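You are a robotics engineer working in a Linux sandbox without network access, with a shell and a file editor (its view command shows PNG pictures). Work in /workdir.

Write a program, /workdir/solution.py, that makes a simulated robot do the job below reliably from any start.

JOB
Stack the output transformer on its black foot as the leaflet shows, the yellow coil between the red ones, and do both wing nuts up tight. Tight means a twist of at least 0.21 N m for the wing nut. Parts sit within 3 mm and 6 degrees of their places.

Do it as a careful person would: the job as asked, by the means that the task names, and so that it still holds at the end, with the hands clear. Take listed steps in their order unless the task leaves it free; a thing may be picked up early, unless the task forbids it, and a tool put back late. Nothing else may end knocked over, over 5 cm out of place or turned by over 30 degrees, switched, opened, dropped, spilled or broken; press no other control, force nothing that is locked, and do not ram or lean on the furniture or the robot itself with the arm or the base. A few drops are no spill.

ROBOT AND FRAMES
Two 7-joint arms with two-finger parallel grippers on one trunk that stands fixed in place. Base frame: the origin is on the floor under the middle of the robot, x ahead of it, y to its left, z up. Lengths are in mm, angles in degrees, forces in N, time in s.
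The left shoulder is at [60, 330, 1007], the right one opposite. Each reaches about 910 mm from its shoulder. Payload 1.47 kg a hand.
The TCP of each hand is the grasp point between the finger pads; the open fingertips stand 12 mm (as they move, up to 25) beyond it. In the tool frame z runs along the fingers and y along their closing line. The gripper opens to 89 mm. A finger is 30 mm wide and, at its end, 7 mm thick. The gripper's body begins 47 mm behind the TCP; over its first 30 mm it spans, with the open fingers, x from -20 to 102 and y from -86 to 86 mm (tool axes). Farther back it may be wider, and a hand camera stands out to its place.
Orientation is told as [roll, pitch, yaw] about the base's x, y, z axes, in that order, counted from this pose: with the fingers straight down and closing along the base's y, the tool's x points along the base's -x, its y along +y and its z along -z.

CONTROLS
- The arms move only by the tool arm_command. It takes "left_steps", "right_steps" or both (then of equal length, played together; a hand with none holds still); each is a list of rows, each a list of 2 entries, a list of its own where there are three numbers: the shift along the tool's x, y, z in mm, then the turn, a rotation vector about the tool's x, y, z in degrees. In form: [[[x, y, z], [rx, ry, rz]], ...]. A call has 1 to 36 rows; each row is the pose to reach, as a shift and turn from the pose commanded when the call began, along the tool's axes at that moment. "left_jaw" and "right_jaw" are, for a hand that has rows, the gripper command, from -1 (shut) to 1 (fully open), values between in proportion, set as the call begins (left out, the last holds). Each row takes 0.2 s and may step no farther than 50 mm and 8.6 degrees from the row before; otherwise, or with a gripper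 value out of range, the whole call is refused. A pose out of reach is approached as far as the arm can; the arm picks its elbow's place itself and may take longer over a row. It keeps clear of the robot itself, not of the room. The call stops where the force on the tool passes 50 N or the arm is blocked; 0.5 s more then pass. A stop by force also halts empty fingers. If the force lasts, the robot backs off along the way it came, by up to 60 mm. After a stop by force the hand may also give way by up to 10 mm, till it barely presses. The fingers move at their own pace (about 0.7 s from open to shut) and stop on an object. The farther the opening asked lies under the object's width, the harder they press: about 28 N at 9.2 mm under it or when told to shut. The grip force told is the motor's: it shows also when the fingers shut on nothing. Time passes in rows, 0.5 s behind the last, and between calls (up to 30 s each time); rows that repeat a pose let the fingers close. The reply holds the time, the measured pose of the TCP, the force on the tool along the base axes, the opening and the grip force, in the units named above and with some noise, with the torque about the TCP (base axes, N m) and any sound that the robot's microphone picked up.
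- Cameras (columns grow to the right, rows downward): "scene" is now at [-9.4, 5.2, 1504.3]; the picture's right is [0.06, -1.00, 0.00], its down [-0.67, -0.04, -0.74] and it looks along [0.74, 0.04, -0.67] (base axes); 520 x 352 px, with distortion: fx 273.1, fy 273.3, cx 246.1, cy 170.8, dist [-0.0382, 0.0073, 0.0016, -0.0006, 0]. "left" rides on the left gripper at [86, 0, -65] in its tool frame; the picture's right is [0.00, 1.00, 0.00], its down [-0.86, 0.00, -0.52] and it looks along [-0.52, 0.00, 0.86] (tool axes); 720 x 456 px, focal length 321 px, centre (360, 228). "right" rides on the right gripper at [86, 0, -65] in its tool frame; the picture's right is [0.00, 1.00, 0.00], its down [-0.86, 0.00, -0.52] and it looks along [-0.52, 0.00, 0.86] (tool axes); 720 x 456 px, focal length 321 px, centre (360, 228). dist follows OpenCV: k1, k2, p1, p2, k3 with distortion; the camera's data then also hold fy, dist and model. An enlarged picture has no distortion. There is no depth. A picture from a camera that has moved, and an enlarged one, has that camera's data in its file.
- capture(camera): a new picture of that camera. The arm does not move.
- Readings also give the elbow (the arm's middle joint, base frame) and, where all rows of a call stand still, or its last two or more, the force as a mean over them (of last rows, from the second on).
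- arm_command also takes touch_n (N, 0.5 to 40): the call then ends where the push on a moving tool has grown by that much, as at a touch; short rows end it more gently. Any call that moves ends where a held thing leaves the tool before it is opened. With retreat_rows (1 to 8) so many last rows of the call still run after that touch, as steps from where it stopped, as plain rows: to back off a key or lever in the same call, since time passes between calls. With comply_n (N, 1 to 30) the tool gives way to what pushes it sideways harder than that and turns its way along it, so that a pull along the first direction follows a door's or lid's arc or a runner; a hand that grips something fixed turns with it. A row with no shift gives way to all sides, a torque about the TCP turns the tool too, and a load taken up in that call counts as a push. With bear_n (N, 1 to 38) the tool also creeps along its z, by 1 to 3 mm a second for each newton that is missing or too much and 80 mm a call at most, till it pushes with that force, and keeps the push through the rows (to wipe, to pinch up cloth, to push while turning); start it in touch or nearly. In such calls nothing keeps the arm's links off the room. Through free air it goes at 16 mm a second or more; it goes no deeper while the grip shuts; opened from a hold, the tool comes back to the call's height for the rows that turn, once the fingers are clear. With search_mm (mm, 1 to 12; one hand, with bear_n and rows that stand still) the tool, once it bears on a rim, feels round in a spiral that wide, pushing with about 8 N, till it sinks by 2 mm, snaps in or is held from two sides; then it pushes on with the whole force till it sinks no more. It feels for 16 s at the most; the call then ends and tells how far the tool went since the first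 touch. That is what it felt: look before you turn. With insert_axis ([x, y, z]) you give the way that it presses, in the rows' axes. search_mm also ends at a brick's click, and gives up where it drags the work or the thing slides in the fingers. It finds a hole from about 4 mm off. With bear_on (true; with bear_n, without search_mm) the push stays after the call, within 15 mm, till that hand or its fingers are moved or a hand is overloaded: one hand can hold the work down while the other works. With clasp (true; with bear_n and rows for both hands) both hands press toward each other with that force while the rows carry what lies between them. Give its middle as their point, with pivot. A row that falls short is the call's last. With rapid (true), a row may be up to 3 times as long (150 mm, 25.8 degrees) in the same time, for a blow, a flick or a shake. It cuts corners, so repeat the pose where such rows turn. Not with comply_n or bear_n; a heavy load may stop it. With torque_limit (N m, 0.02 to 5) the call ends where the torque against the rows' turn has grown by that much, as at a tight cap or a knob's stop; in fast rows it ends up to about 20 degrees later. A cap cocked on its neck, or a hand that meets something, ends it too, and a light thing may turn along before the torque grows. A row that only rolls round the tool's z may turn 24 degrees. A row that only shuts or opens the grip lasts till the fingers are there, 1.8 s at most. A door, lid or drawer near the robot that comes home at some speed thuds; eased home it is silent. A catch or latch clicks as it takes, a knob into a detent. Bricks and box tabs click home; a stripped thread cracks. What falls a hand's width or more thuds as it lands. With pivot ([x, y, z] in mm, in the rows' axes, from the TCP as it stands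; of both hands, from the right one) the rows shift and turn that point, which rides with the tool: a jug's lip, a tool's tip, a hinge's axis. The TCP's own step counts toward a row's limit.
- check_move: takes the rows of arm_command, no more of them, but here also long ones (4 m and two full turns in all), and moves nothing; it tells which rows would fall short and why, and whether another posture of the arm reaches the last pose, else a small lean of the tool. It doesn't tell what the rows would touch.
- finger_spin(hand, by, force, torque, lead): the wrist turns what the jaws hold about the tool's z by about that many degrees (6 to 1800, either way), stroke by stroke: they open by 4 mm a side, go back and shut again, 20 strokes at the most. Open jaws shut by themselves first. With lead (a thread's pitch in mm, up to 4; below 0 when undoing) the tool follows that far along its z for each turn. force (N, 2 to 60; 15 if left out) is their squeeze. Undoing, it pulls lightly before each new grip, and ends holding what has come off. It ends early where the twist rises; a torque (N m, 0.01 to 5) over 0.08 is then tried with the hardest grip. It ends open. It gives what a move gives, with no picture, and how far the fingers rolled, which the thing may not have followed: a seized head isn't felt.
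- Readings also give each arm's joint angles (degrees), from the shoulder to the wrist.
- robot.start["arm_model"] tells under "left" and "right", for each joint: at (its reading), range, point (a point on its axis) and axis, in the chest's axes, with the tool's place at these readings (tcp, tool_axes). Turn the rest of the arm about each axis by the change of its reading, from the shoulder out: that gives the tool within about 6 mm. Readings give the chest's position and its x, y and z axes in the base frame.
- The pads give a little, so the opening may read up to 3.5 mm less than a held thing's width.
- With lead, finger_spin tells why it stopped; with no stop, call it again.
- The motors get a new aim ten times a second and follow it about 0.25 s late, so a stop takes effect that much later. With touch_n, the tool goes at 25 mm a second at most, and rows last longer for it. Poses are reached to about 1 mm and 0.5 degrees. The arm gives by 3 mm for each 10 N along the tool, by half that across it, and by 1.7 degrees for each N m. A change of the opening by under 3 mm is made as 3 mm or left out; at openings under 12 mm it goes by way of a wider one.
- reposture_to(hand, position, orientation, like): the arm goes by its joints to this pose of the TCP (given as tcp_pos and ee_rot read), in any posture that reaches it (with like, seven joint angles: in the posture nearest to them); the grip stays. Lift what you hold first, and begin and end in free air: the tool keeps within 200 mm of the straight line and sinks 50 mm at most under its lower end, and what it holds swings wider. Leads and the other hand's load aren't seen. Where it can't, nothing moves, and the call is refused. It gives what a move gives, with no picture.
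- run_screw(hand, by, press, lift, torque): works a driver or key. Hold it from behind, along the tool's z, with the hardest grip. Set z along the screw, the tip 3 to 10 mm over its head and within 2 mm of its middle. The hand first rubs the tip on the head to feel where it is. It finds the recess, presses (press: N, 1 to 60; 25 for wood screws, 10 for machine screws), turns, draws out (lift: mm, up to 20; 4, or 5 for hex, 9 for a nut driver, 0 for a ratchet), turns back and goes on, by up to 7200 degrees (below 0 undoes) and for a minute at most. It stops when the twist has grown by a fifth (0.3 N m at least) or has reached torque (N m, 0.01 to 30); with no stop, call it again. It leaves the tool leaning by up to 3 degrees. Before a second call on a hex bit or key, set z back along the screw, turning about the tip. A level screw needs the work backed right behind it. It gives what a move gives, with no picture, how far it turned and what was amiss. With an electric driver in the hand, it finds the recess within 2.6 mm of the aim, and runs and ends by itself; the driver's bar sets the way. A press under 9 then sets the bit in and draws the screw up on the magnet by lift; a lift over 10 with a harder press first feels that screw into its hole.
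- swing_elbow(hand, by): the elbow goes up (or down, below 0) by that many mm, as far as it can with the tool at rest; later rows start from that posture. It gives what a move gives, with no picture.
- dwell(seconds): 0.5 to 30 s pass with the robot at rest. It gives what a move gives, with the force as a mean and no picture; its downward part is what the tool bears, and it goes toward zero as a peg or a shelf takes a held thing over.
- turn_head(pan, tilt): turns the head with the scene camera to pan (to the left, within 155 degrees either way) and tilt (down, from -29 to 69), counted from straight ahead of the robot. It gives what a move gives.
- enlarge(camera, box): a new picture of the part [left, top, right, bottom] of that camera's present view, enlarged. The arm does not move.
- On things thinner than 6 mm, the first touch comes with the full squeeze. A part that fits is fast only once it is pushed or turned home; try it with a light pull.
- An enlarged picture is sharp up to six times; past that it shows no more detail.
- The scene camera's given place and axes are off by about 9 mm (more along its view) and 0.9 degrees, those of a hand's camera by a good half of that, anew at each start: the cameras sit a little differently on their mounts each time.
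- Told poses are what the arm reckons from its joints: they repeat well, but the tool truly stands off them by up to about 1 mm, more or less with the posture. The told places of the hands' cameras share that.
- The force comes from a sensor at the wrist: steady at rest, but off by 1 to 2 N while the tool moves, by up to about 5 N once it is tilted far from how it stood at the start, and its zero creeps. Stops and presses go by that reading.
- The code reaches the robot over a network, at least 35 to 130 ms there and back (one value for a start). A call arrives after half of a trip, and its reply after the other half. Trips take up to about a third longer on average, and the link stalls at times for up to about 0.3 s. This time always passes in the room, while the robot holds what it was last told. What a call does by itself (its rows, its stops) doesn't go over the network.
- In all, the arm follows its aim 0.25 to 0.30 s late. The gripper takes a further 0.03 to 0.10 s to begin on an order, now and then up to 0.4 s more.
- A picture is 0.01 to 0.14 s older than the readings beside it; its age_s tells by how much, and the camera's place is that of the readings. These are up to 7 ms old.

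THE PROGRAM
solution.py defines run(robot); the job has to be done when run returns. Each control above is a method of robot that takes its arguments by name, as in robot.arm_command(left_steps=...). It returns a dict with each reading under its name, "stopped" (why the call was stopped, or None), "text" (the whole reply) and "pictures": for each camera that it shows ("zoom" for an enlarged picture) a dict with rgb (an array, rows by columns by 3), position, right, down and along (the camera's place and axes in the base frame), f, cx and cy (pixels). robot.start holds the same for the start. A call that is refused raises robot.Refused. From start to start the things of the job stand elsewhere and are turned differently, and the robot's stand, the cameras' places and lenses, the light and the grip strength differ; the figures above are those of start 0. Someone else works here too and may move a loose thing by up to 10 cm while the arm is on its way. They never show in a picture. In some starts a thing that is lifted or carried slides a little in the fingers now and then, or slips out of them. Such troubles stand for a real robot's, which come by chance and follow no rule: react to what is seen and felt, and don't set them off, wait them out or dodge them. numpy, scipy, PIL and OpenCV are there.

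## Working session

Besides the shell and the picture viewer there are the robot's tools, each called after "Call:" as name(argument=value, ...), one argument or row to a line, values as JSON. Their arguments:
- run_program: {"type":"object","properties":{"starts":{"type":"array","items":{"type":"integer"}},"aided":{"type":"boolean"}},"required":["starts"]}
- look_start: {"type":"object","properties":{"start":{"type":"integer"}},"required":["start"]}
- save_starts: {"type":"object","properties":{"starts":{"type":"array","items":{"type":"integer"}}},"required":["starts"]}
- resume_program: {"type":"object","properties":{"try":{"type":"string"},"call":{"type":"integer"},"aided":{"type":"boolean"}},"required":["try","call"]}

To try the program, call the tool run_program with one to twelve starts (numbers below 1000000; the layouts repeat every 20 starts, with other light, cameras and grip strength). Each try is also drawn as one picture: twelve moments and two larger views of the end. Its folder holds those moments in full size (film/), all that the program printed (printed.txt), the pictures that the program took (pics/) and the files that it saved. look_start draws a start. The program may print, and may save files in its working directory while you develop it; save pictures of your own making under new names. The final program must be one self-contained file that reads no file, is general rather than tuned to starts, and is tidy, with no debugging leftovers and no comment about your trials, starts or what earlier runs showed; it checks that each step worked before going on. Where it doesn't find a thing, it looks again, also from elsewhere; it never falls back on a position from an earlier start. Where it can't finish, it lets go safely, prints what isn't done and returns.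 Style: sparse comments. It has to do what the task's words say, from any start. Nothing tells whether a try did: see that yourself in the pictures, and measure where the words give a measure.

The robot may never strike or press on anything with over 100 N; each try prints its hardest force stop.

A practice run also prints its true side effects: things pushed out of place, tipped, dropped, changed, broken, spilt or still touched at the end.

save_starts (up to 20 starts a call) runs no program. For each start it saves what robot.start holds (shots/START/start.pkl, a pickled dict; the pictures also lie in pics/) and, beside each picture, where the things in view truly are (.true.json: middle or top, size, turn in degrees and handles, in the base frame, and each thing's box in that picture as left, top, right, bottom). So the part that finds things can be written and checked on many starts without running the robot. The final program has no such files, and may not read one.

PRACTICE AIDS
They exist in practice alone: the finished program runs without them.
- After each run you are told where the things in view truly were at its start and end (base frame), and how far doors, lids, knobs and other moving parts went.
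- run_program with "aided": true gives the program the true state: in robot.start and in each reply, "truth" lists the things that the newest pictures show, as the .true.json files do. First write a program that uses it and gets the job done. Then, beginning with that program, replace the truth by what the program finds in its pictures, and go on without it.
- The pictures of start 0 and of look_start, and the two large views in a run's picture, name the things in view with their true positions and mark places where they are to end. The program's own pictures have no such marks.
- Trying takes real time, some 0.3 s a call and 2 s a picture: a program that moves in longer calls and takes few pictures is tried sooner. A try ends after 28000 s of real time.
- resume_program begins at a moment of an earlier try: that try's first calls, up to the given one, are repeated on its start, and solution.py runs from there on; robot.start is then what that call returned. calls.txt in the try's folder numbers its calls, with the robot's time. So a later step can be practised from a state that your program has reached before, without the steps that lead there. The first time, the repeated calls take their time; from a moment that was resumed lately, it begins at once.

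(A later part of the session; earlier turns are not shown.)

```bash
cd /workdir && cat src/1_geo.py src/2_*.py
```

```text
"""Stacks the output transformer on its foot and does both wing nuts up."""
from collections import Counter
from copy import copy
from itertools import product

import cv2
import numpy as np
from numpy.linalg import inv, norm
from scipy.spatial.transform import Rotation

UP = np.array([0.0, 0.0, 1.0])


class Trouble(Exception):
    """A step did not work out."""


class Stuck(Exception):
    """The job can't be finished."""


# ---------------------------------------------------------------- poses

def turn(v):
    return Rotation.from_rotvec(v, degrees=True).as_matrix()


def turn_of(T):
    return Rotation.from_matrix(T[:3, :3]).as_rotvec(degrees=True)


def pose(p=(0, 0, 0), R=np.eye(3)):
    T = np.eye(4)
    T[:3, :3], T[:3, 3] = R, p
    return T


def step(x=0.0, y=0.0, z=0.0, rx=0.0, ry=0.0, rz=0.0):
    return pose((x, y, z), turn([rx, ry, rz]))


def step_of(T):
    return np.r_[T[:3, 3], turn_of(T)]


def framed(p, axes):
    return pose(p, Rotation.from_matrix(np.transpose(axes)).as_matrix())


def apply(T, P):
    return np.asarray(P) @ T[:3, :3].T + T[:3, 3]


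def unit(v):
    return v / norm(v, axis=-1, keepdims=True)


def yaw_of(T):
    return np.degrees(np.arctan2(-T[0, 1], T[1, 1]))


def tilt_of(T):
    return np.degrees(np.arccos(np.clip(T[2, 2], -1, 1)))


def level(T):
    return step(*T[:3, 3], rz=yaw_of(T))


def wrap(angle, period=360):
    return (angle + period / 2) % period - period / 2


def facing(T, yaw, symmetry):
    """Of the level poses that look alike, the one whose yaw is nearest to this."""
    return step(*T[:3, 3], rz=yaw + wrap(yaw_of(T) - yaw, symmetry))


def spread(span, pitch):
    n = int(round(span / pitch))
    return np.arange(-n, n + 1) * pitch


def lattice(x=0, y=0, z=0, rx=0, ry=0, rz=0):
    d = np.stack(np.meshgrid(x, y, z, rx, ry, rz, indexing='ij'), -1).reshape(-1, 6)
    T = np.tile(np.eye(4), (len(d), 1, 1))
    T[:, :3, 3], T[:, :3, :3] = d[:, :3], turn(d[:, 3:])
    return T


# ---------------------------------------------------------------- shapes

class Shape:
    """Points along a thing's edges, and the boxes and rods that it fills."""

    def __init__(self):
        self.marks = np.zeros((0, 7))
        self.boxes, self.rods = [], []

    def line(self, a, b, n, radius=0.0):
        a, b = np.array(a, float), np.array(b, float)
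        rows = [np.r_[a + t * (b - a), unit(b - a), radius] for t in (np.arange(n) + 0.5) / n]
        self.marks = np.vstack([self.marks, rows])

    def ring(self, x, y, z, r, n):
        a = (np.arange(n) + 0.5) * 2 * np.pi / n
        rows = [[x + r * c, y + r * s, z, -s, c, 0, 0] for c, s in zip(np.cos(a), np.sin(a))]
        self.marks = np.vstack([self.marks, rows])

    def rect(self, x, a, b, z, na, nb, cut=1.0):
        for k in (-1, 1):
            self.line((x - a + cut, k * b, z), (x + a - cut, k * b, z), na)
            self.line((x + k * a, cut - b, z), (x + k * a, b - cut, z), nb)

    def posts(self, x, a, b, z0, z1, n):
        for i in (-1, 1):
            for k in (-1, 1):
                self.line((x + i * a, k * b, z0), (x + i * a, k * b, z1), n)

    def flanks(self, x, r, z0, z1, n):
        for k in (-1, 1):
            self.line((x, 0, z0), (x, 0, z1), n, k * r)

    def box(self, a, b):
        self.boxes.append((np.minimum(a, b), np.maximum(a, b)))

    def rod(self, x, y, r, z0, z1):
        self.rods.append((x, y, r, z0, z1))


class Body:
    """A shape at a pose."""

    def __init__(self, shape, T):
        self.shape, self.T = shape, T

    def outline(self, eye):
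        """Edge points and their directions in the body's frame, as seen from eye."""
        P, D, radius = np.split(self.shape.marks, (3, 6), axis=1)
        return P + radius * unit(np.cross(D, P - apply(inv(self.T), eye)) + 1e-9), D

    @property
    def points(self):
        return apply(self.T, self.shape.marks[:, :3])

    @property
    def bottom(self):
        return (np.array(self.shape.boxes) * self.T[2, :3]).min(1).sum(1).min() + self.T[2, 3]

    def contains(self, P, grow):
        Q, boxes = apply(inv(self.T), P)[:, None], np.reshape(self.shape.boxes, (-1, 2, 3))
        return ((Q > boxes[:, 0] - grow) & (Q < boxes[:, 1] + grow)).all(2).any()

    def hides(self, eye, P, grow):
        o = apply(inv(self.T), eye)
        d = apply(inv(self.T), P) - o
        d[abs(d) < 1e-9] = 1e-9
        out = np.zeros(len(P), bool)
        for lo, hi in self.shape.boxes:
            a, b = (lo - grow - o) / d, (hi + grow - o) / d
            out |= np.maximum(np.minimum(a, b).max(1), 0) < np.minimum(np.maximum(a, b).min(1), 1)
        for x, y, r, z0, z1 in self.shape.rods:
            e, dd = o[:2] - (x, y), (d[:, :2] ** 2).sum(1)
            mid = -d[:, :2] @ e / dd
            half = np.sqrt(np.maximum(mid ** 2 - (e @ e - (r + grow) ** 2) / dd, 0))
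            a, b = (z0 - grow - o[2]) / d[:, 2], (z1 + grow - o[2]) / d[:, 2]
            enter = np.maximum(np.maximum(mid - half, np.minimum(a, b)), 0)
            out |= enter < np.minimum(np.minimum(mid + half, np.maximum(a, b)), 1)
        return out


# ---------------------------------------------------------------- the parts
# Frames: origin at the bottom's middle, x along the foot's length, z up. Sizes in mm.

STUD_X, STUD_TOP, POCKET_Z = 54.0, 103.0, 4.0
BOARD_HALF, BOARD_THICK = np.array([400.0, 140.0]), 12.0


def foot_shape():
    s = Shape()
    s.rect(0, 42.0, 16.1, 10.7, 16, 6, 2)
    s.rect(0, 40.65, 14.75, 10.7, 8, 3, 3)
    for k in (-1, 1):
        s.line((-34, k * 39.85, 3.55), (34, k * 39.85, 3.55), 12)
        s.line((-34, k * 39.85, 0), (34, k * 39.85, 0), 12)
        s.line((-40, k * 16.1, 3.55), (40, k * 16.1, 3.55), 8)
        s.flanks(k * STUD_X, 2.96, 10, STUD_TOP - 20, 20)
        s.ring(k * STUD_X, 0, STUD_TOP + 0.1, 1.98, 12)
        s.rod(k * STUD_X, 0, 2.96, 0, STUD_TOP - 1)
        s.rod(k * STUD_X, 0, 5.5, 0, 7.5)
    s.box((-75, -40, 0), (75, 40, 3.55))
    s.box((-42, -16.1, 0), (42, 16.1, POCKET_Z))
    for k in (-1, 1):
        s.box((-42, k * 14.8, 0), (42, k * 16.1, 10.7))
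        s.box((k * 40.7, -16.1, 0), (k * 42, 16.1, 10.7))
    return s


def core_shape():
    s = Shape()
    for x, a, n in ((0, 12.56, 8), (31.75, 6.2, 4), (-31.75, 6.2, 4)):
        s.rect(x, a, 12.41, 50.8, n, 8)
        s.posts(x, a, 12.41, 14.6, 48.8, 6)
        s.box((x - a, -12.41, 0), (x + a, 12.41, 50.8))
    for i in (-1, 1):
        for k in (-1, 1):
            s.line((i * 13.6, k * 12.41, 12.62), (i * 24.5, k * 12.41, 12.62), 3)
    s.rect(0, 37.94, 12.41, 0, 4, 4)
    s.box((-37.94, -12.41, 0), (37.94, 12.41, 12.62))
    return s


def coil_shape():
    s = Shape()
    s.rect(0, 24.72, 27.02, 12.09, 12, 12, 5.5)
    s.rect(0, 13.23, 13.05, 12.09, 10, 10)
    s.rect(0, 24.72, 27.02, 0, 5, 5, 6)
    s.box((-24.72, -27.02, 0), (24.72, 27.02, 12.09))
    return s


def bar_shape():
    s = Shape()
    s.rect(0, 37.91, 12.32, 12.58, 20, 10)
    s.rect(0, 37.91, 12.32, 0.12, 8, 5)
    s.posts(0, 37.91, 12.32, 1, 11.5, 3)
    s.box((-37.91, -12.32, 0.12), (37.91, 12.32, 12.58))
    return s


def channel_shape():
    s = Shape()
    s.rect(0, 66.76, 16.42, 11.86, 28, 10)
    for k in (-1, 1):
        s.ring(k * STUD_X, 0, 11.86, 3.73, 16)
        s.line((-64.7, k * 16.42, 0), (64.7, k * 16.42, 0), 10)
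    s.posts(0, 66.76, 16.42, 1, 11, 3)
    s.box((-66.76, -16.42, 0), (66.76, 16.42, 11.86))
    return s


def strip_shape():
    s = Shape()
    s.rect(0, 66.92, 16.88, 3.6, 28, 10)
    s.rect(0, 66.92, 16.88, 0, 10, 5)
    for k in (-1, 1):
        s.ring(k * STUD_X, 0, 3.6, 3.68, 16)
        for x in (-18, 0, 18):
            s.ring(x, k * 9, 10.39, 2.19, 6)
            s.rod(x, k * 9, 2.19, 3.6, 10.39)
    s.box((-66.92, -16.88, 0), (66.92, 16.88, 3.6))
    return s


def sleeve_shape(outer=8.03, inner=3.5, height=13.94):
    s = Shape()
    s.ring(0, 0, height, outer, 32)
    s.ring(0, 0, height, inner, 20)
    s.ring(0, 0, 0, outer, 24)
    s.flanks(0, outer, 1, height - 1, 5)
    s.rod(0, 0, outer, 0, height)
    return s


def nut_shape():
    s = sleeve_shape(6.8, 3.3, 8.95)
    wing = [(7.15, 2.48), (11.85, 3.87), (16.42, 10.88), (15.48, 16.84), (11, 17.33), (8.02, 12.77)]
    for e in (-1, 1):
        for y in (-1.25, 1.25):
            for (x0, z0), (x1, z1), n in zip(wing, wing[1:], (2, 3, 3, 2, 4)):
                s.line((e * x0, y, z0), (e * x1, y, z1), n)
        for x0, x1, z0, z1 in ((6, 10, 3.5, 11), (9, 12.5, 4.8, 14), (12, 15.7, 10, 16.3)):
            s.box((e * x0, -1.25, z0), (e * x1, 1.25, z1))
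    return s


def tip_z(width):
    """How far the fingertips stand beyond the TCP."""
    return np.sqrt(55 ** 2 - (width / 2 - 8.9) ** 2) - 30.04


def finger_bulk(width):
    s, tip = Shape(), tip_z(width)
    for k in (-1, 1):
        for x, thick, back, front in ((12.5, 7.5, 9, 0), (15.5, 7.5, 45, 3), (9, 14, 45, 7), (16, 26, 90, 38)):
            s.box((-x, k * (width / 2 + 0.7), tip - back), (x, k * (width / 2 + thick), tip - front))
    return s


def gripper_bulk(width):
    """The fingers and, with room to spare, the knuckles, the camera and the wrist."""
    s, side = finger_bulk(width), 69 + width / 4
    s.box((-24, -side, -130), (29, side, tip_z(width) - 57))
    s.box((29, -50, -130), (107, 50, -55))
    s.box((-58, -58, -330), (58, 58, -73))
    return s


def finger_edges():
    """Outline of the fully open fingers, in the tool's frame."""
    s = Shape()
    for k in (-1, 1):
        s.line((-14.49, k * 44.35, -14), (-14.57, k * 44.35, 7), 10)
        s.line((-11, k * 44.35, 10.55), (10, k * 44.35, 10.63), 12)
        s.line((15.37, k * 47.3, 10.13), (15.37, k * 50.7, 10.13), 8)
        s.line((16.07, k * 51.21, -3), (16.03, k * 51.21, 7), 10)
    return s


class Kind:
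    """half: footprint; tint: means and spreads of its colours against the board's (see tints);
    low: where the fingertips end, over its bottom; stand: how high a rest may hold it."""

    def __init__(self, name, shape, half, height, tint, low=1.3, stand=0.0, hole=0.0, symmetry=180):
        self.name, self.shape, self.half, self.height = name, shape, half, height
        self.tint, self.low, self.stand, self.hole, self.symmetry = tint, low, stand, hole, symmetry
        self.width, self.overlap, self.small = 2 * half[1], height - low, half[0] < 20

    def likeness(self, tints, slack=1.0):
        mean, sd = np.array(self.tint)
        return np.exp(-(((tints[..., None, :] - mean) / (slack * sd)) ** 2).sum(-1).min(-1) ** 2 / 8)


IRON = ((-0.6, -0.19, -0.24), (0.4, 0.07, 0.08))
BRASS = (((0.4, -0.12, 0.22), (0, 0.06, 0.58), (-0.7, 0.22, 0.9)),
         ((0.18, 0.1, 0.2), (0.3, 0.12, 0.17), (0.5, 0.12, 0.35)))
FOOT = Kind('foot', foot_shape(), (75, 40), 3.55, ((-0.9, -0.17, -0.2), (0.6, 0.07, 0.08)))
CORE = Kind('core', core_shape(), (38, 12.7), 50.8, IRON, low=16)
RED = Kind('red coil', coil_shape(), (24.7, 27), 12.1, ((-1.2, 0.95, -0.08), (0.7, 0.35, 0.3)), hole=10)
YELLOW = Kind('yellow coil', coil_shape(), (24.7, 27), 12.1, ((0, 0.05, 1.3), (0.5, 0.15, 0.4)), hole=10)
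BAR = Kind('bar', bar_shape(), (38, 12.7), 12.7, IRON, low=0.5, stand=8)
CHANNEL = Kind('channel', channel_shape(), (66.8, 16.5), 11.9, ((0.2, -0.21, -0.22), (0.4, 0.07, 0.08)),
               low=0.5, stand=5)
COLLAR = Kind('collar', sleeve_shape(), (8, 8), 13.94, ((0.42, -0.15, -0.17), (0.25, 0.07, 0.08)),
              low=2, symmetry=30)
STRIP = Kind('strip', strip_shape(), (66.9, 17), 3.6, ((-0.55, 0.18, 0.02), (0.45, 0.09, 0.11)),
             low=-5, stand=8)
NUT = Kind('wing nut', nut_shape(), (13, 6.8), 8.95, BRASS, low=1.5)
```

```bash
cd /workdir && cat src/4_hand.py src/5_bench.py
```

```text
# ---------------------------------------------------------------- the arms

DOWN = np.diag([-1.0, 1.0, -1.0])
OPEN = 89.0
UNSURE = np.array([0.7, 0.25]) ** 2


def attitude(yaw, lean=0.0):
    """Fingers down; a lean raises the camera's side."""
    return turn([0, 0, yaw]) @ turn([0, lean, 0]) @ DOWN


def lean_of(tool):
    return 180 - tilt_of(tool)


def raised(T, by):
    return pose(by * UP) @ T


def at_height(T, z):
    return raised(T, z - T[2, 3])


def backed(T, by):
    """Raised as steeply as the plane of the pads allows."""
    y = T[:3, 1]
    return pose(by * unit(UP - y[2] * y)) @ T


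class Hand:
    def __init__(self, robot, side):
        start = robot.start
        self.robot, self.side, self.sign = robot, side, 1 if side == 'left' else -1
        joint = np.array(start['arm_model'][side]['point'][0])
        self.shoulder = np.array(start['chest position']) + joint @ np.array(start['chest axes'])
        self.lens, self.floor, self.strained = Lens(), None, False
        self.reply, self.bias, self.offsets = start, np.zeros(3), []
        self.aim, self.doubt, self.finger_sights = self.tool, UNSURE, []
        self.first_view = View(start['pictures'][side], self.lens)

    def read(self, name):
        return np.array(self.reply[f'{self.side}_{name}'])

    @property
    def tool(self):
        R = Rotation.from_euler('xyz', self.read('ee_rot'), degrees=True).as_matrix() @ DOWN
        return pose(self.read('tcp_pos') + self.bias, R)

    @property
    def width(self):
        return float(self.read('gripper_width'))

    @property
    def twist(self):
        return float(self.read('ft_torque')[2])

    def holds(self, across):
        return -4.5 < self.width - across < 2.5

    def wrist(self, T):
        return apply(T, (0, 0, -246.8)) - self.shoulder

    def spare_reach(self, T):
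        w = self.wrist(T)
        a = w @ T[:3, 2]
        return 648.8 - np.hypot(a, np.sqrt(w @ w - a * a) - 76)

    def bearing(self, T):
        x, y = T[:2, 3] - self.shoulder[:2]
        return np.degrees(np.arctan2(y, x))

    def roll(self, T):
        """The last joint's angle from the middle of its range, counted like the yaw."""
        return wrap(yaw_of(T) - self.bearing(T) - 180)

    def ease(self, T, spare=6.5):
        """The pose, tipped about the fingertips just enough to lie within reach."""
        for _ in range(6):
            lack = spare - self.spare_reach(T)
            if lack < 0.05:
                break
            tip = pose(apply(T, (0, 0, 22)))
            T = tip @ pose(R=turn(unit(np.cross(self.wrist(T), UP)) * min(lack / 4.6, 8))) @ inv(tip) @ T
        return T

    def rows(self, poses):
        return {f'{self.side}_steps': [step_of(inv(self.aim) @ T).reshape(2, 3).tolist() for T in poses]}

    def reaches(self, *goals):
        rows = self.path(goals, 50)
        reply = self.robot.check_move(**self.rows(rows[::-(len(rows) // 36 + 1)][::-1]))
        return 'fall short' not in reply['text']

    def send(self, poses, width=None, **options):
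        """Plays one row for each pose and gives the reason if the call was stopped."""
        for i in range(0, len(poses), 36):
            batch = poses[i:i + 36]
            call = self.rows(batch)
            if width is not None:
                call[f'{self.side}_jaw'] = float(np.clip(2 * width / OPEN - 1, -1, 1))
            self.reply = self.robot.arm_command(**call, **options)
            self.doubt = self.doubt + ((0.004 * norm((batch[-1] - self.aim)[:3, 3])) ** 2 + 0.005, 0.0005)
            self.aim = batch[-1]
            if self.reply['stopped'] or 'bear_n' in options or 'measured one' in self.reply['text']:
                self.aim, self.doubt = self.tool, UNSURE
            if self.reply['stopped']:
                return self.reply['stopped']
        return None

    def settle(self, noise):
        """Rows count from the commanded pose; readings in free air tell where that lies."""
        gain = self.doubt / (self.doubt + np.square(noise))
        self.aim = self.aim @ step(*np.repeat(gain, 3) * step_of(inv(self.aim) @ self.tool))
        self.doubt = self.doubt * (1 - gain)

    def path(self, goals, pace):
        """Rows through the goals, rolling the way that the wrist allows."""
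        rows, a = [self.aim], self.aim
        for b in goals:
            by = self.roll(b) - self.roll(a) + self.bearing(b) - self.bearing(a)
            rest = turn_of(inv(a) @ step(rz=-by) @ b)
            n = int(max(norm(b[:3, 3] - a[:3, 3]) / pace, abs(by) / 8, norm(rest) / 8) * 6) + 1
            fine = [self.ease(pose(a[:3, 3] + s * (b[:3, 3] - a[:3, 3]),
                                   turn([0, 0, s * by]) @ a[:3, :3] @ turn(s * rest)))
                    for s in np.arange(1, n + 1) / n]
            for T, following in zip(fine, fine[1:]):
                d = step_of(inv(rows[-1]) @ following)
                if norm(d[:3]) > pace or norm(d[3:]) > 8.3:
                    rows.append(T)
            rows.append(fine[-1])
            a = b
        return rows[1:]

    def go(self, *goals, width=None, pace=45.0, exact=False):
        """A move through free air. An exact one ends with a step that clears the motors' dead band."""
        if exact:
            before = backed(goals[-1], 2.5) @ step(rz=1.2)
            goals = (*goals[:-1], before, before, goals[-1])
        rows = self.path(goals, pace)
        why = self.send(rows + rows[-1:], width)
        if why:
            raise Trouble(why)
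        if abs(step_of(inv(rows[-1]) @ self.tool)).max() > (4 if exact else 12):
            self.aim, self.doubt, self.strained = self.tool, UNSURE, True
            raise Trouble(f'the {self.side} arm fell short')
        self.settle((0.35, 0.12) if exact else (0.8, 0.3))

    def lower(self, goal, slow, touch=5.0, way=raised):
        """Down to the goal, slowly where slow(distance left) says so; tells if it touched."""
        left, rows = norm((self.aim - goal)[:3, 3]), []
        while left > 0:
            left -= 1.3 if slow(left) else 4.0
            rows.append(self.ease(way(goal, max(left, 0))))
        return self.send(rows or [self.ease(goal)], touch_n=touch)

    def jaws(self, width):
        self.send([self.aim], width)

    def reposture(self, T):
        rpy = Rotation.from_matrix(T[:3, :3] @ DOWN).as_euler('xyz', degrees=True)
        like = [-self.sign * self.bearing(T), 25, 0, 75, 0, 70, self.sign * self.roll(T)]
        self.reply = self.robot.reposture_to(hand=self.side, position=T[:3, 3].tolist(),
                                             orientation=rpy.tolist(), like=[float(q) for q in like])
        self.aim, self.doubt, self.strained = self.tool, UNSURE, False
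        if self.reply['stopped']:
            raise Trouble(self.reply['stopped'])

    def shoot(self, box=None):
        if box is None:
            picture = self.robot.capture(camera=self.side)['pictures'][self.side]
        else:
            picture = self.robot.enlarge(camera=self.side, box=[int(round(v)) for v in box])['pictures']['zoom']
        view = View(picture, self.lens, self.width)
        self.offsets.append(view.tool[:3, 3] - self.read('tcp_pos'))
        shift = np.median(self.offsets[-15:], axis=0) - self.bias
        self.bias, self.aim = self.bias + shift, pose(shift) @ self.aim
        return view

    def zoom(self, points):
        """A close-up of the points."""
        Q, full = apply(inv(self.tool @ self.lens.mount @ self.lens.T), points), self.first_view.size
        uv = np.clip(self.first_view.centre + self.first_view.f * Q[:, :2] / np.maximum(Q[:, 2:], 10), 0, full)
        half = full / 2 * np.clip((np.ptp(uv, axis=0) / full).max(), 1 / 6, 0.98)
        middle = np.clip((uv.min(0) + uv.max(0)) / 2, half, full - half)
        return self.shoot([*middle - half, *middle + half])

    def find_mount(self):
        """Of the gap between the camera's and the tool's told places, the mount's share turns with the tool.
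        Needs the hand turned away from how it stood at first."""
        tools = [view.told @ inv(MOUNT) for view in (self.first_view, self.shoot())]
        readings = self.robot.start[f'{self.side}_tcp_pos'], self.read('tcp_pos')
        A = np.vstack([np.c_[T[:3, :3], np.eye(3)] for T in tools] + [np.diag([0.03, 0.03, 0.03, 0.1, 0.1, 1])])
        gaps = np.concatenate([T[:3, 3] - tcp for T, tcp in zip(tools, readings)] + [np.zeros(6)])
        self.lens.mount, self.offsets = pose(np.linalg.solve(A.T @ A, A.T @ gaps)[:3]) @ MOUNT, []

    def calibrate(self):
        self.find_mount()
        views = [self.shoot(box) for box in ((100, 250, 310, 383), (410, 250, 620, 383))]
        for view in views:
            view.fingers = []
        fingers = Body(finger_edges(), views[0].tool)
        if calibrate(views, fingers) > 0.8:
            self.finger_sights = [(view, fingers) for view in views]
        return bool(self.finger_sights)


# ---------------------------------------------------------------- the bench

class Part(Body):
    """While in a hand, held is its pose in the tool's frame and across its width between the pads.
    travel is how far a nut has been screwed down."""

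    def __init__(self, kind, T, share=0.0, inspected=False):
        super().__init__(kind.shape, T)
        self.kind, self.share, self.inspected = kind, share, inspected
        self.held, self.across, self.place, self.travel = None, None, None, 0.0

    @property
    def middle(self):
        return apply(self.T, (0, 0, self.kind.height / 2))

    def corners(self, margin):
        P = self.shape.marks[:, :3]
        return apply(self.T, list(product(*zip(P.min(0) - margin, P.max(0) + margin))))


class Place:
    """Where a part goes: x and z in its host's frame, and over what depth it is guided there."""

    def __init__(self, kind, x, z, depth=None, host=FOOT):
        self.kind, self.x, self.z, self.host = kind, x, z, host
        self.over_studs = depth is None
        self.depth = STUD_TOP - z if self.over_studs else depth


BAR_Z = POCKET_Z + CORE.height
CHANNEL_Z = BAR_Z + BAR.height + 2.5 - CHANNEL.height
COLLAR_Z = CHANNEL_Z + CHANNEL.height
STRIP_Z = COLLAR_Z + COLLAR.height
NUT_Z = STRIP_Z + STRIP.height + 0.2
THREAD_Z = STUD_TOP - 9.0
FREE_RUN = THREAD_Z - NUT_Z - 0.5
PITCH, WINGS_FREE, TIGHT = 1.0, 40.0, 0.42
LEAFLET = [
    Place(CORE, 0, POCKET_Z, 10.7 - POCKET_Z),
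    *[Place(kind, 0, 12.7 + 12.1 * i, 38.1 - 12.1 * i, CORE) for i, kind in enumerate((RED, YELLOW, RED))],
    Place(BAR, 0, BAR_Z, 0),
    Place(CHANNEL, 0, CHANNEL_Z),
    *[Place(COLLAR, x, COLLAR_Z) for x in (STUD_X, -STUD_X)],
    Place(STRIP, 0, STRIP_Z),
    *[Place(NUT, x, THREAD_Z) for x in (STUD_X, -STUD_X)],
]
LOOSE = (CORE, RED, YELLOW, BAR, CHANNEL, COLLAR, STRIP, NUT)
SURE = 0.55
LANE = 112.0


class Bench:
    """What is known of the board and the things on it, and how the hands look for more."""

    def __init__(self, robot):
        self.robot = robot
        self.hands = [Hand(robot, side) for side in ('left', 'right')]
        self.board = self.active = self.measured_by = None
        self.stack, self.loose, self.rests = [], [], []

    @property
    def foot(self):
        return self.stack[0]

    @property
    def floor(self):
        return self.board[2, 3]

    @property
    def things(self):
        return self.stack + self.loose

    def host(self, place):
        return next(p for p in self.stack if p.kind is place.host)

    def seat(self, place):
        return self.host(place).T @ step(place.x, 0, place.z)

    def sits(self, part, place, within):
        off = apply(inv(self.seat(place)), part.T[:3, 3])
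        off[2] = max(off[2], 0) if part.kind is NUT else off[2]
        askew = abs(wrap(yaw_of(part.T) - yaw_of(self.foot.T), 180)) * (not part.kind.small)
        return norm(off) < within and max(askew, tilt_of(part.T) / (1 + part.kind.small)) < 4

    def ground(self, point):
        """The height of what lies under a point: the board, or the table round it."""
        return self.floor - BOARD_THICK * (abs(apply(inv(self.board), point)[:2]) > BOARD_HALF).any()

    # ---- getting about

    def nearest(self, point):
        return min(self.hands, key=lambda hand: norm(hand.shoulder - point))

    def own_side(self, hand, point):
        """Any farther beyond the board's middle, a hand could meet the other one where that is parked."""
        return hand.sign * apply(inv(self.board), point)[0] > -100

    def lookout(self, hand, along=0.0, ahead=0.0):
        T = self.board @ step(hand.sign * (200 + along), 25 - ahead, 240)
        return pose(T[:3, 3], attitude(yaw_of(self.board) + 90, 22))

    def overhead(self, hand, point, roll, height):
        T = step(*point[:2], max(self.floor + STUD_TOP + 35, point[2] + height))
        return pose(T[:3, 3], attitude(hand.bearing(T) + 180 + roll))

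    def park(self, hand):
        T = self.board @ step(hand.sign * 320, 120, 230)
        self.cross(hand, pose(T[:3, 3], attitude(hand.bearing(T) + 180 + hand.roll(hand.aim) / 2)))

    def cross(self, hand, goal, width=OPEN):
        """Takes an empty hand over the studs to the goal, with the other one out of its way."""
        if hand is not self.active:
            other, = [h for h in self.hands if h is not hand]
            if abs(apply(inv(self.board), other.aim[:3, 3])[0]) < 300:
                self.active = other
                self.park(other)
            self.active = hand
        high = self.floor + STUD_TOP + 50
        over = [at_height(T, high) for T in (hand.aim, goal) if T[2, 3] < high]
        if hand.aim[2, 3] < high and hand.width < width - 3:
            hand.go(over.pop(0))
        hand.go(*over, goal, width=width)

    # ---- the first look round

    def prepare(self):
        for hand in self.hands:
            ready = hand.shoulder + (460, -80 * hand.sign, np.clip(hand.aim[2, 3] - hand.shoulder[2], 15, 95))
            way = np.linspace(hand.aim[:3, 3], ready, int(norm(ready - hand.aim[:3, 3]) / 45) + 2)
            hand.send([pose(p, hand.aim[:3, :3]) for p in way[1:]], OPEN)
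        whole, self.board = find_board(self.robot.start['pictures']['scene'])
        for pan, tilt in ((0, 45), (25, 40), (-25, 40), (0, 30), (0, 58)):
            if whole < 0.93:
                self.robot.turn_head(pan=pan, tilt=tilt)
                seen = find_board(self.robot.capture(camera='scene')['pictures']['scene'])
                whole, self.board = max((whole, self.board), seen, key=lambda s: s[0])
        if self.board is None:
            raise Trouble('the board was not found')
        for hand in self.hands:
            hand.reposture(hand.ease(self.lookout(hand)))
            self.survey(hand)
        for shift, hand in product(((110, 0), (20, -60)), self.hands[::-1]):
            if Counter(p.kind for p in LEAFLET) - Counter(p.kind for p in self.loose):
                hand.go(self.lookout(hand, *shift))
                self.gather(hand.shoot())
        for hand in self.hands[::-1]:
            hand.floor = self.feel_board(hand)

    def survey(self, hand):
        for along, ahead in ((0, 0), (-60, 40), (40, -30), (-100, -30), (-20, 80)):
            hand.go(self.lookout(hand, along, ahead))
            if hand.finger_sights or hand.calibrate():
                view = hand.shoot()
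                if self.stack or self.find_foot(hand, view):
                    return self.gather(view)
        raise Trouble('the foot was not found')

    def find_foot(self, hand, view):
        board = fit_board(view, self.board)
        for _, T in [] if board is None else spot(view, FOOT, board, 2):
            foot = Part(FOOT, T)
            fit_standing(view, FOOT, foot, (), 12, 3)
            if fit_standing(hand.zoom(foot.corners(5)), FOOT, foot, (), 6, 6) > 0.45:
                foot.T = facing(foot.T, yaw_of(board), 180)
                self.stack, self.board = [foot], at_height(board, foot.T[2, 3])
                return True
        return False

    def gather(self, view):
        """Notes the upright loose parts that a picture shows."""
        for kind, (likeness, T) in [(kind, found) for kind in LOOSE for found in spot(view, kind, self.board)]:
            part = Part(kind, T)
            share = fit_standing(view, kind, part, self.stack, 5 if kind.small else 12, 3 * (kind.stand > 0))
            part.share = share + likeness / 2
            rivals = self.rivals(part)
            on_foot = (abs(apply(inv(self.foot.T), part.middle)[:2]) < FOOT.half).all()
            core_top = kind is BAR and any(p.kind is CORE for p in rivals)
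            if share > SURE and not (on_foot or core_top) and part.share > max([p.share for p in rivals] + [0.8]):
                self.note(part)

    def rivals(self, part):
        """The noted parts that claim the same place, unless this one leans on them."""
        return [p for p in self.loose
                if norm((p.middle - part.middle)[:2]) < 0.8 * (min(p.kind.half) + min(part.kind.half))
                and not (tilt_of(part.T) > 3.5 and part.middle[2] > p.middle[2] + 4)]

    def forget(self, *parts):
        self.loose = [p for p in self.loose if p not in parts]

    def note(self, part):
        self.forget(*self.rivals(part))
        self.loose.append(part)
        self.rests.append(part.points)

    # ---- measuring the foot

    def refit_foot(self, sights, sd, priors, others=()):
        foot, before = self.foot, self.foot.T
        share = refine(sights, {foot: (level(before), sd), **priors}, self.stack + list(others))
        for part in self.stack[1:]:
            part.T = foot.T @ inv(before) @ part.T
        return share

    def measure_stack(self, view, others=()):
        return self.refit_foot([(view, self.foot)], [0.5, 0.5, 0.25, 0.01, 0.01, 0.5], {}, others)

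    def feel_board(self, hand):
        """The board's height as this arm reckons it."""
        for x in (0, 60, -60):
            T = self.foot.T @ step(x, 128, 22 + tip_z(16))
            self.cross(hand, pose(T[:3, 3], attitude(yaw_of(T) + 90)), 16)
            touched = hand.lower(raised(hand.aim, -32), lambda left: left < 19)
            height = hand.tool[2, 3] - tip_z(hand.width) - 0.5
            hand.go(raised(hand.aim, 20))
            if touched and height < self.floor + 9:
                return height
        return self.floor

    def take_bearings(self, hand):
        """Each arm errs in its own way, so the one that is to work measures the foot for itself."""
        if hand is self.measured_by:
            return
        foot, views = Part(FOOT, at_height(self.foot.T, hand.floor)), []
        for y, height, yaw, lean in ((60, 110, 90, 15), (20, 50, 90 + 50 * hand.sign, 0)):
            self.cross(hand, pose(apply(foot.T, (0, y, STUD_TOP + height)), attitude(yaw_of(foot.T) + yaw, lean)))
            views.append(hand.zoom(foot.corners(10)))
        snap(views, foot, self.stack[1:], lattice(spread(8, 1), spread(8, 1), rz=spread(1, 1)), 1.0)
        before = [(body, body.T) for body in (*self.stack, hand.lens)]
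        for part in self.stack[::-1]:
            part.T = foot.T @ inv(self.foot.T) @ part.T
        sights = [(view, self.foot) for view in views]
        self.refit_foot(sights + hand.finger_sights, [2, 2, 0.7, 0.01, 0.01, 2], {hand.lens: LENS_PRIOR})
        if self.refit_foot(sights, [0.1, 0.1, 0.1, 0.01, 0.01, 0.1], {}) < 0.25:
            for body, T in before:
                body.T = T
            if len(self.stack) == 1:
                self.cross(hand, self.lookout(hand))
                self.find_foot(hand, hand.shoot())
            raise Trouble('the foot is not where it was')
        rise = self.foot.T[2, 3] - self.floor
        self.board, self.measured_by = raised(self.board, rise), hand
        for part in self.loose:
            part.T = raised(part.T, rise)

    # ---- looking for a part

    def possible(self, part):
        """A loose part is none of the stacked ones, and lies neither in them nor under the ground."""
        for other in self.stack:
            alike = np.allclose(other.kind.half, part.kind.half, atol=1)
            if alike and norm(other.middle - part.middle) < 7 or other.contains(part.points, -2):
                return False
        return part.points[:, 2].min() > self.ground(part.middle) - 4

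    def inspect(self, kind, point):
        """Looks from three sides; gives the part that lies near the point in any attitude, if one does."""
        hand, views = self.nearest(point), []
        self.take_bearings(hand)
        box = point + np.array(list(product((-1, 1), repeat=3))) * (22 + 0.7 * kind.half[0]) * (1, 1, 0.3)
        for roll in (-75, 0, 75)[::1 if hand.roll(hand.aim) < 0 else -1]:
            self.cross(hand, self.overhead(hand, point, roll, 75))
            views.append(hand.zoom(box))
        for share, T in fit_lying(views, kind, point, self.stack):
            part = Part(kind, T, share + 1, inspected=True)
            if share > 0.5 and self.possible(part) and colour_match(views, kind, T, self.stack) > 0.4:
                self.note(part)
                return part
        return None

    def search(self, kind, stations, near):
        """Inspects what has the kind's colour, the likeliest first, from one station after another."""
        seen = [p.middle for p in self.loose if p.kind is kind]
        for hand, station in stations:
            self.cross(hand, station)
            view, options = hand.shoot(), []
            eye = view.camera[:3, 3]
            for likeness, T in spot(view, kind, self.board):
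                top = T[:3, 3] + UP * kind.height
                point = np.r_[top[:2], self.floor + kind.stand / 2 + min(kind.height, 36) / 2]
                explained = any(p.hides(eye, [2 * top - eye], 3)[0] for p in self.things)
                options.append((norm((point - near)[:2]) / 400 + 0.4 * explained - likeness, point))
            for _, point in sorted(options, key=lambda o: o[0])[:3]:
                if all(norm((point - p)[:2]) > 12 for p in seen):
                    seen.append(point)
                    part = self.inspect(kind, point)
                    if part:
                        return part
        return None

    def find(self, place, near):
        """A part for the place: the one last seen near a point, else a known one, else any."""
        kind, part = place.kind, None
        if near is not None:
            seat = apply(self.seat(place), (0, 0, kind.height / 2))
            if norm((near - seat)[:2]) < 45:
                for point in seat, seat + UP * place.depth, np.r_[self.foot.T[:2, 3], seat[2]]:
                    part = part or self.inspect(kind, point)
            hand = self.nearest(near)
            part = part or self.search(kind, [(hand, self.overhead(hand, near, 0, 150))], near)
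        part = part or max((p for p in self.loose if p.kind is kind), key=lambda p: p.share, default=None)
        near = self.foot.middle if near is None else near
        hands = sorted(self.hands, key=lambda hand: hand is not self.nearest(near))
        shifts = (0, 0), (90, -70), (-90, 70), (90, 70), (-160, -70)
        part = part or self.search(kind, [(h, self.lookout(h, *s)) for s in shifts for h in hands], near)
        if part is None:
            raise Stuck(f'no {kind.name} was found')
        return part
```

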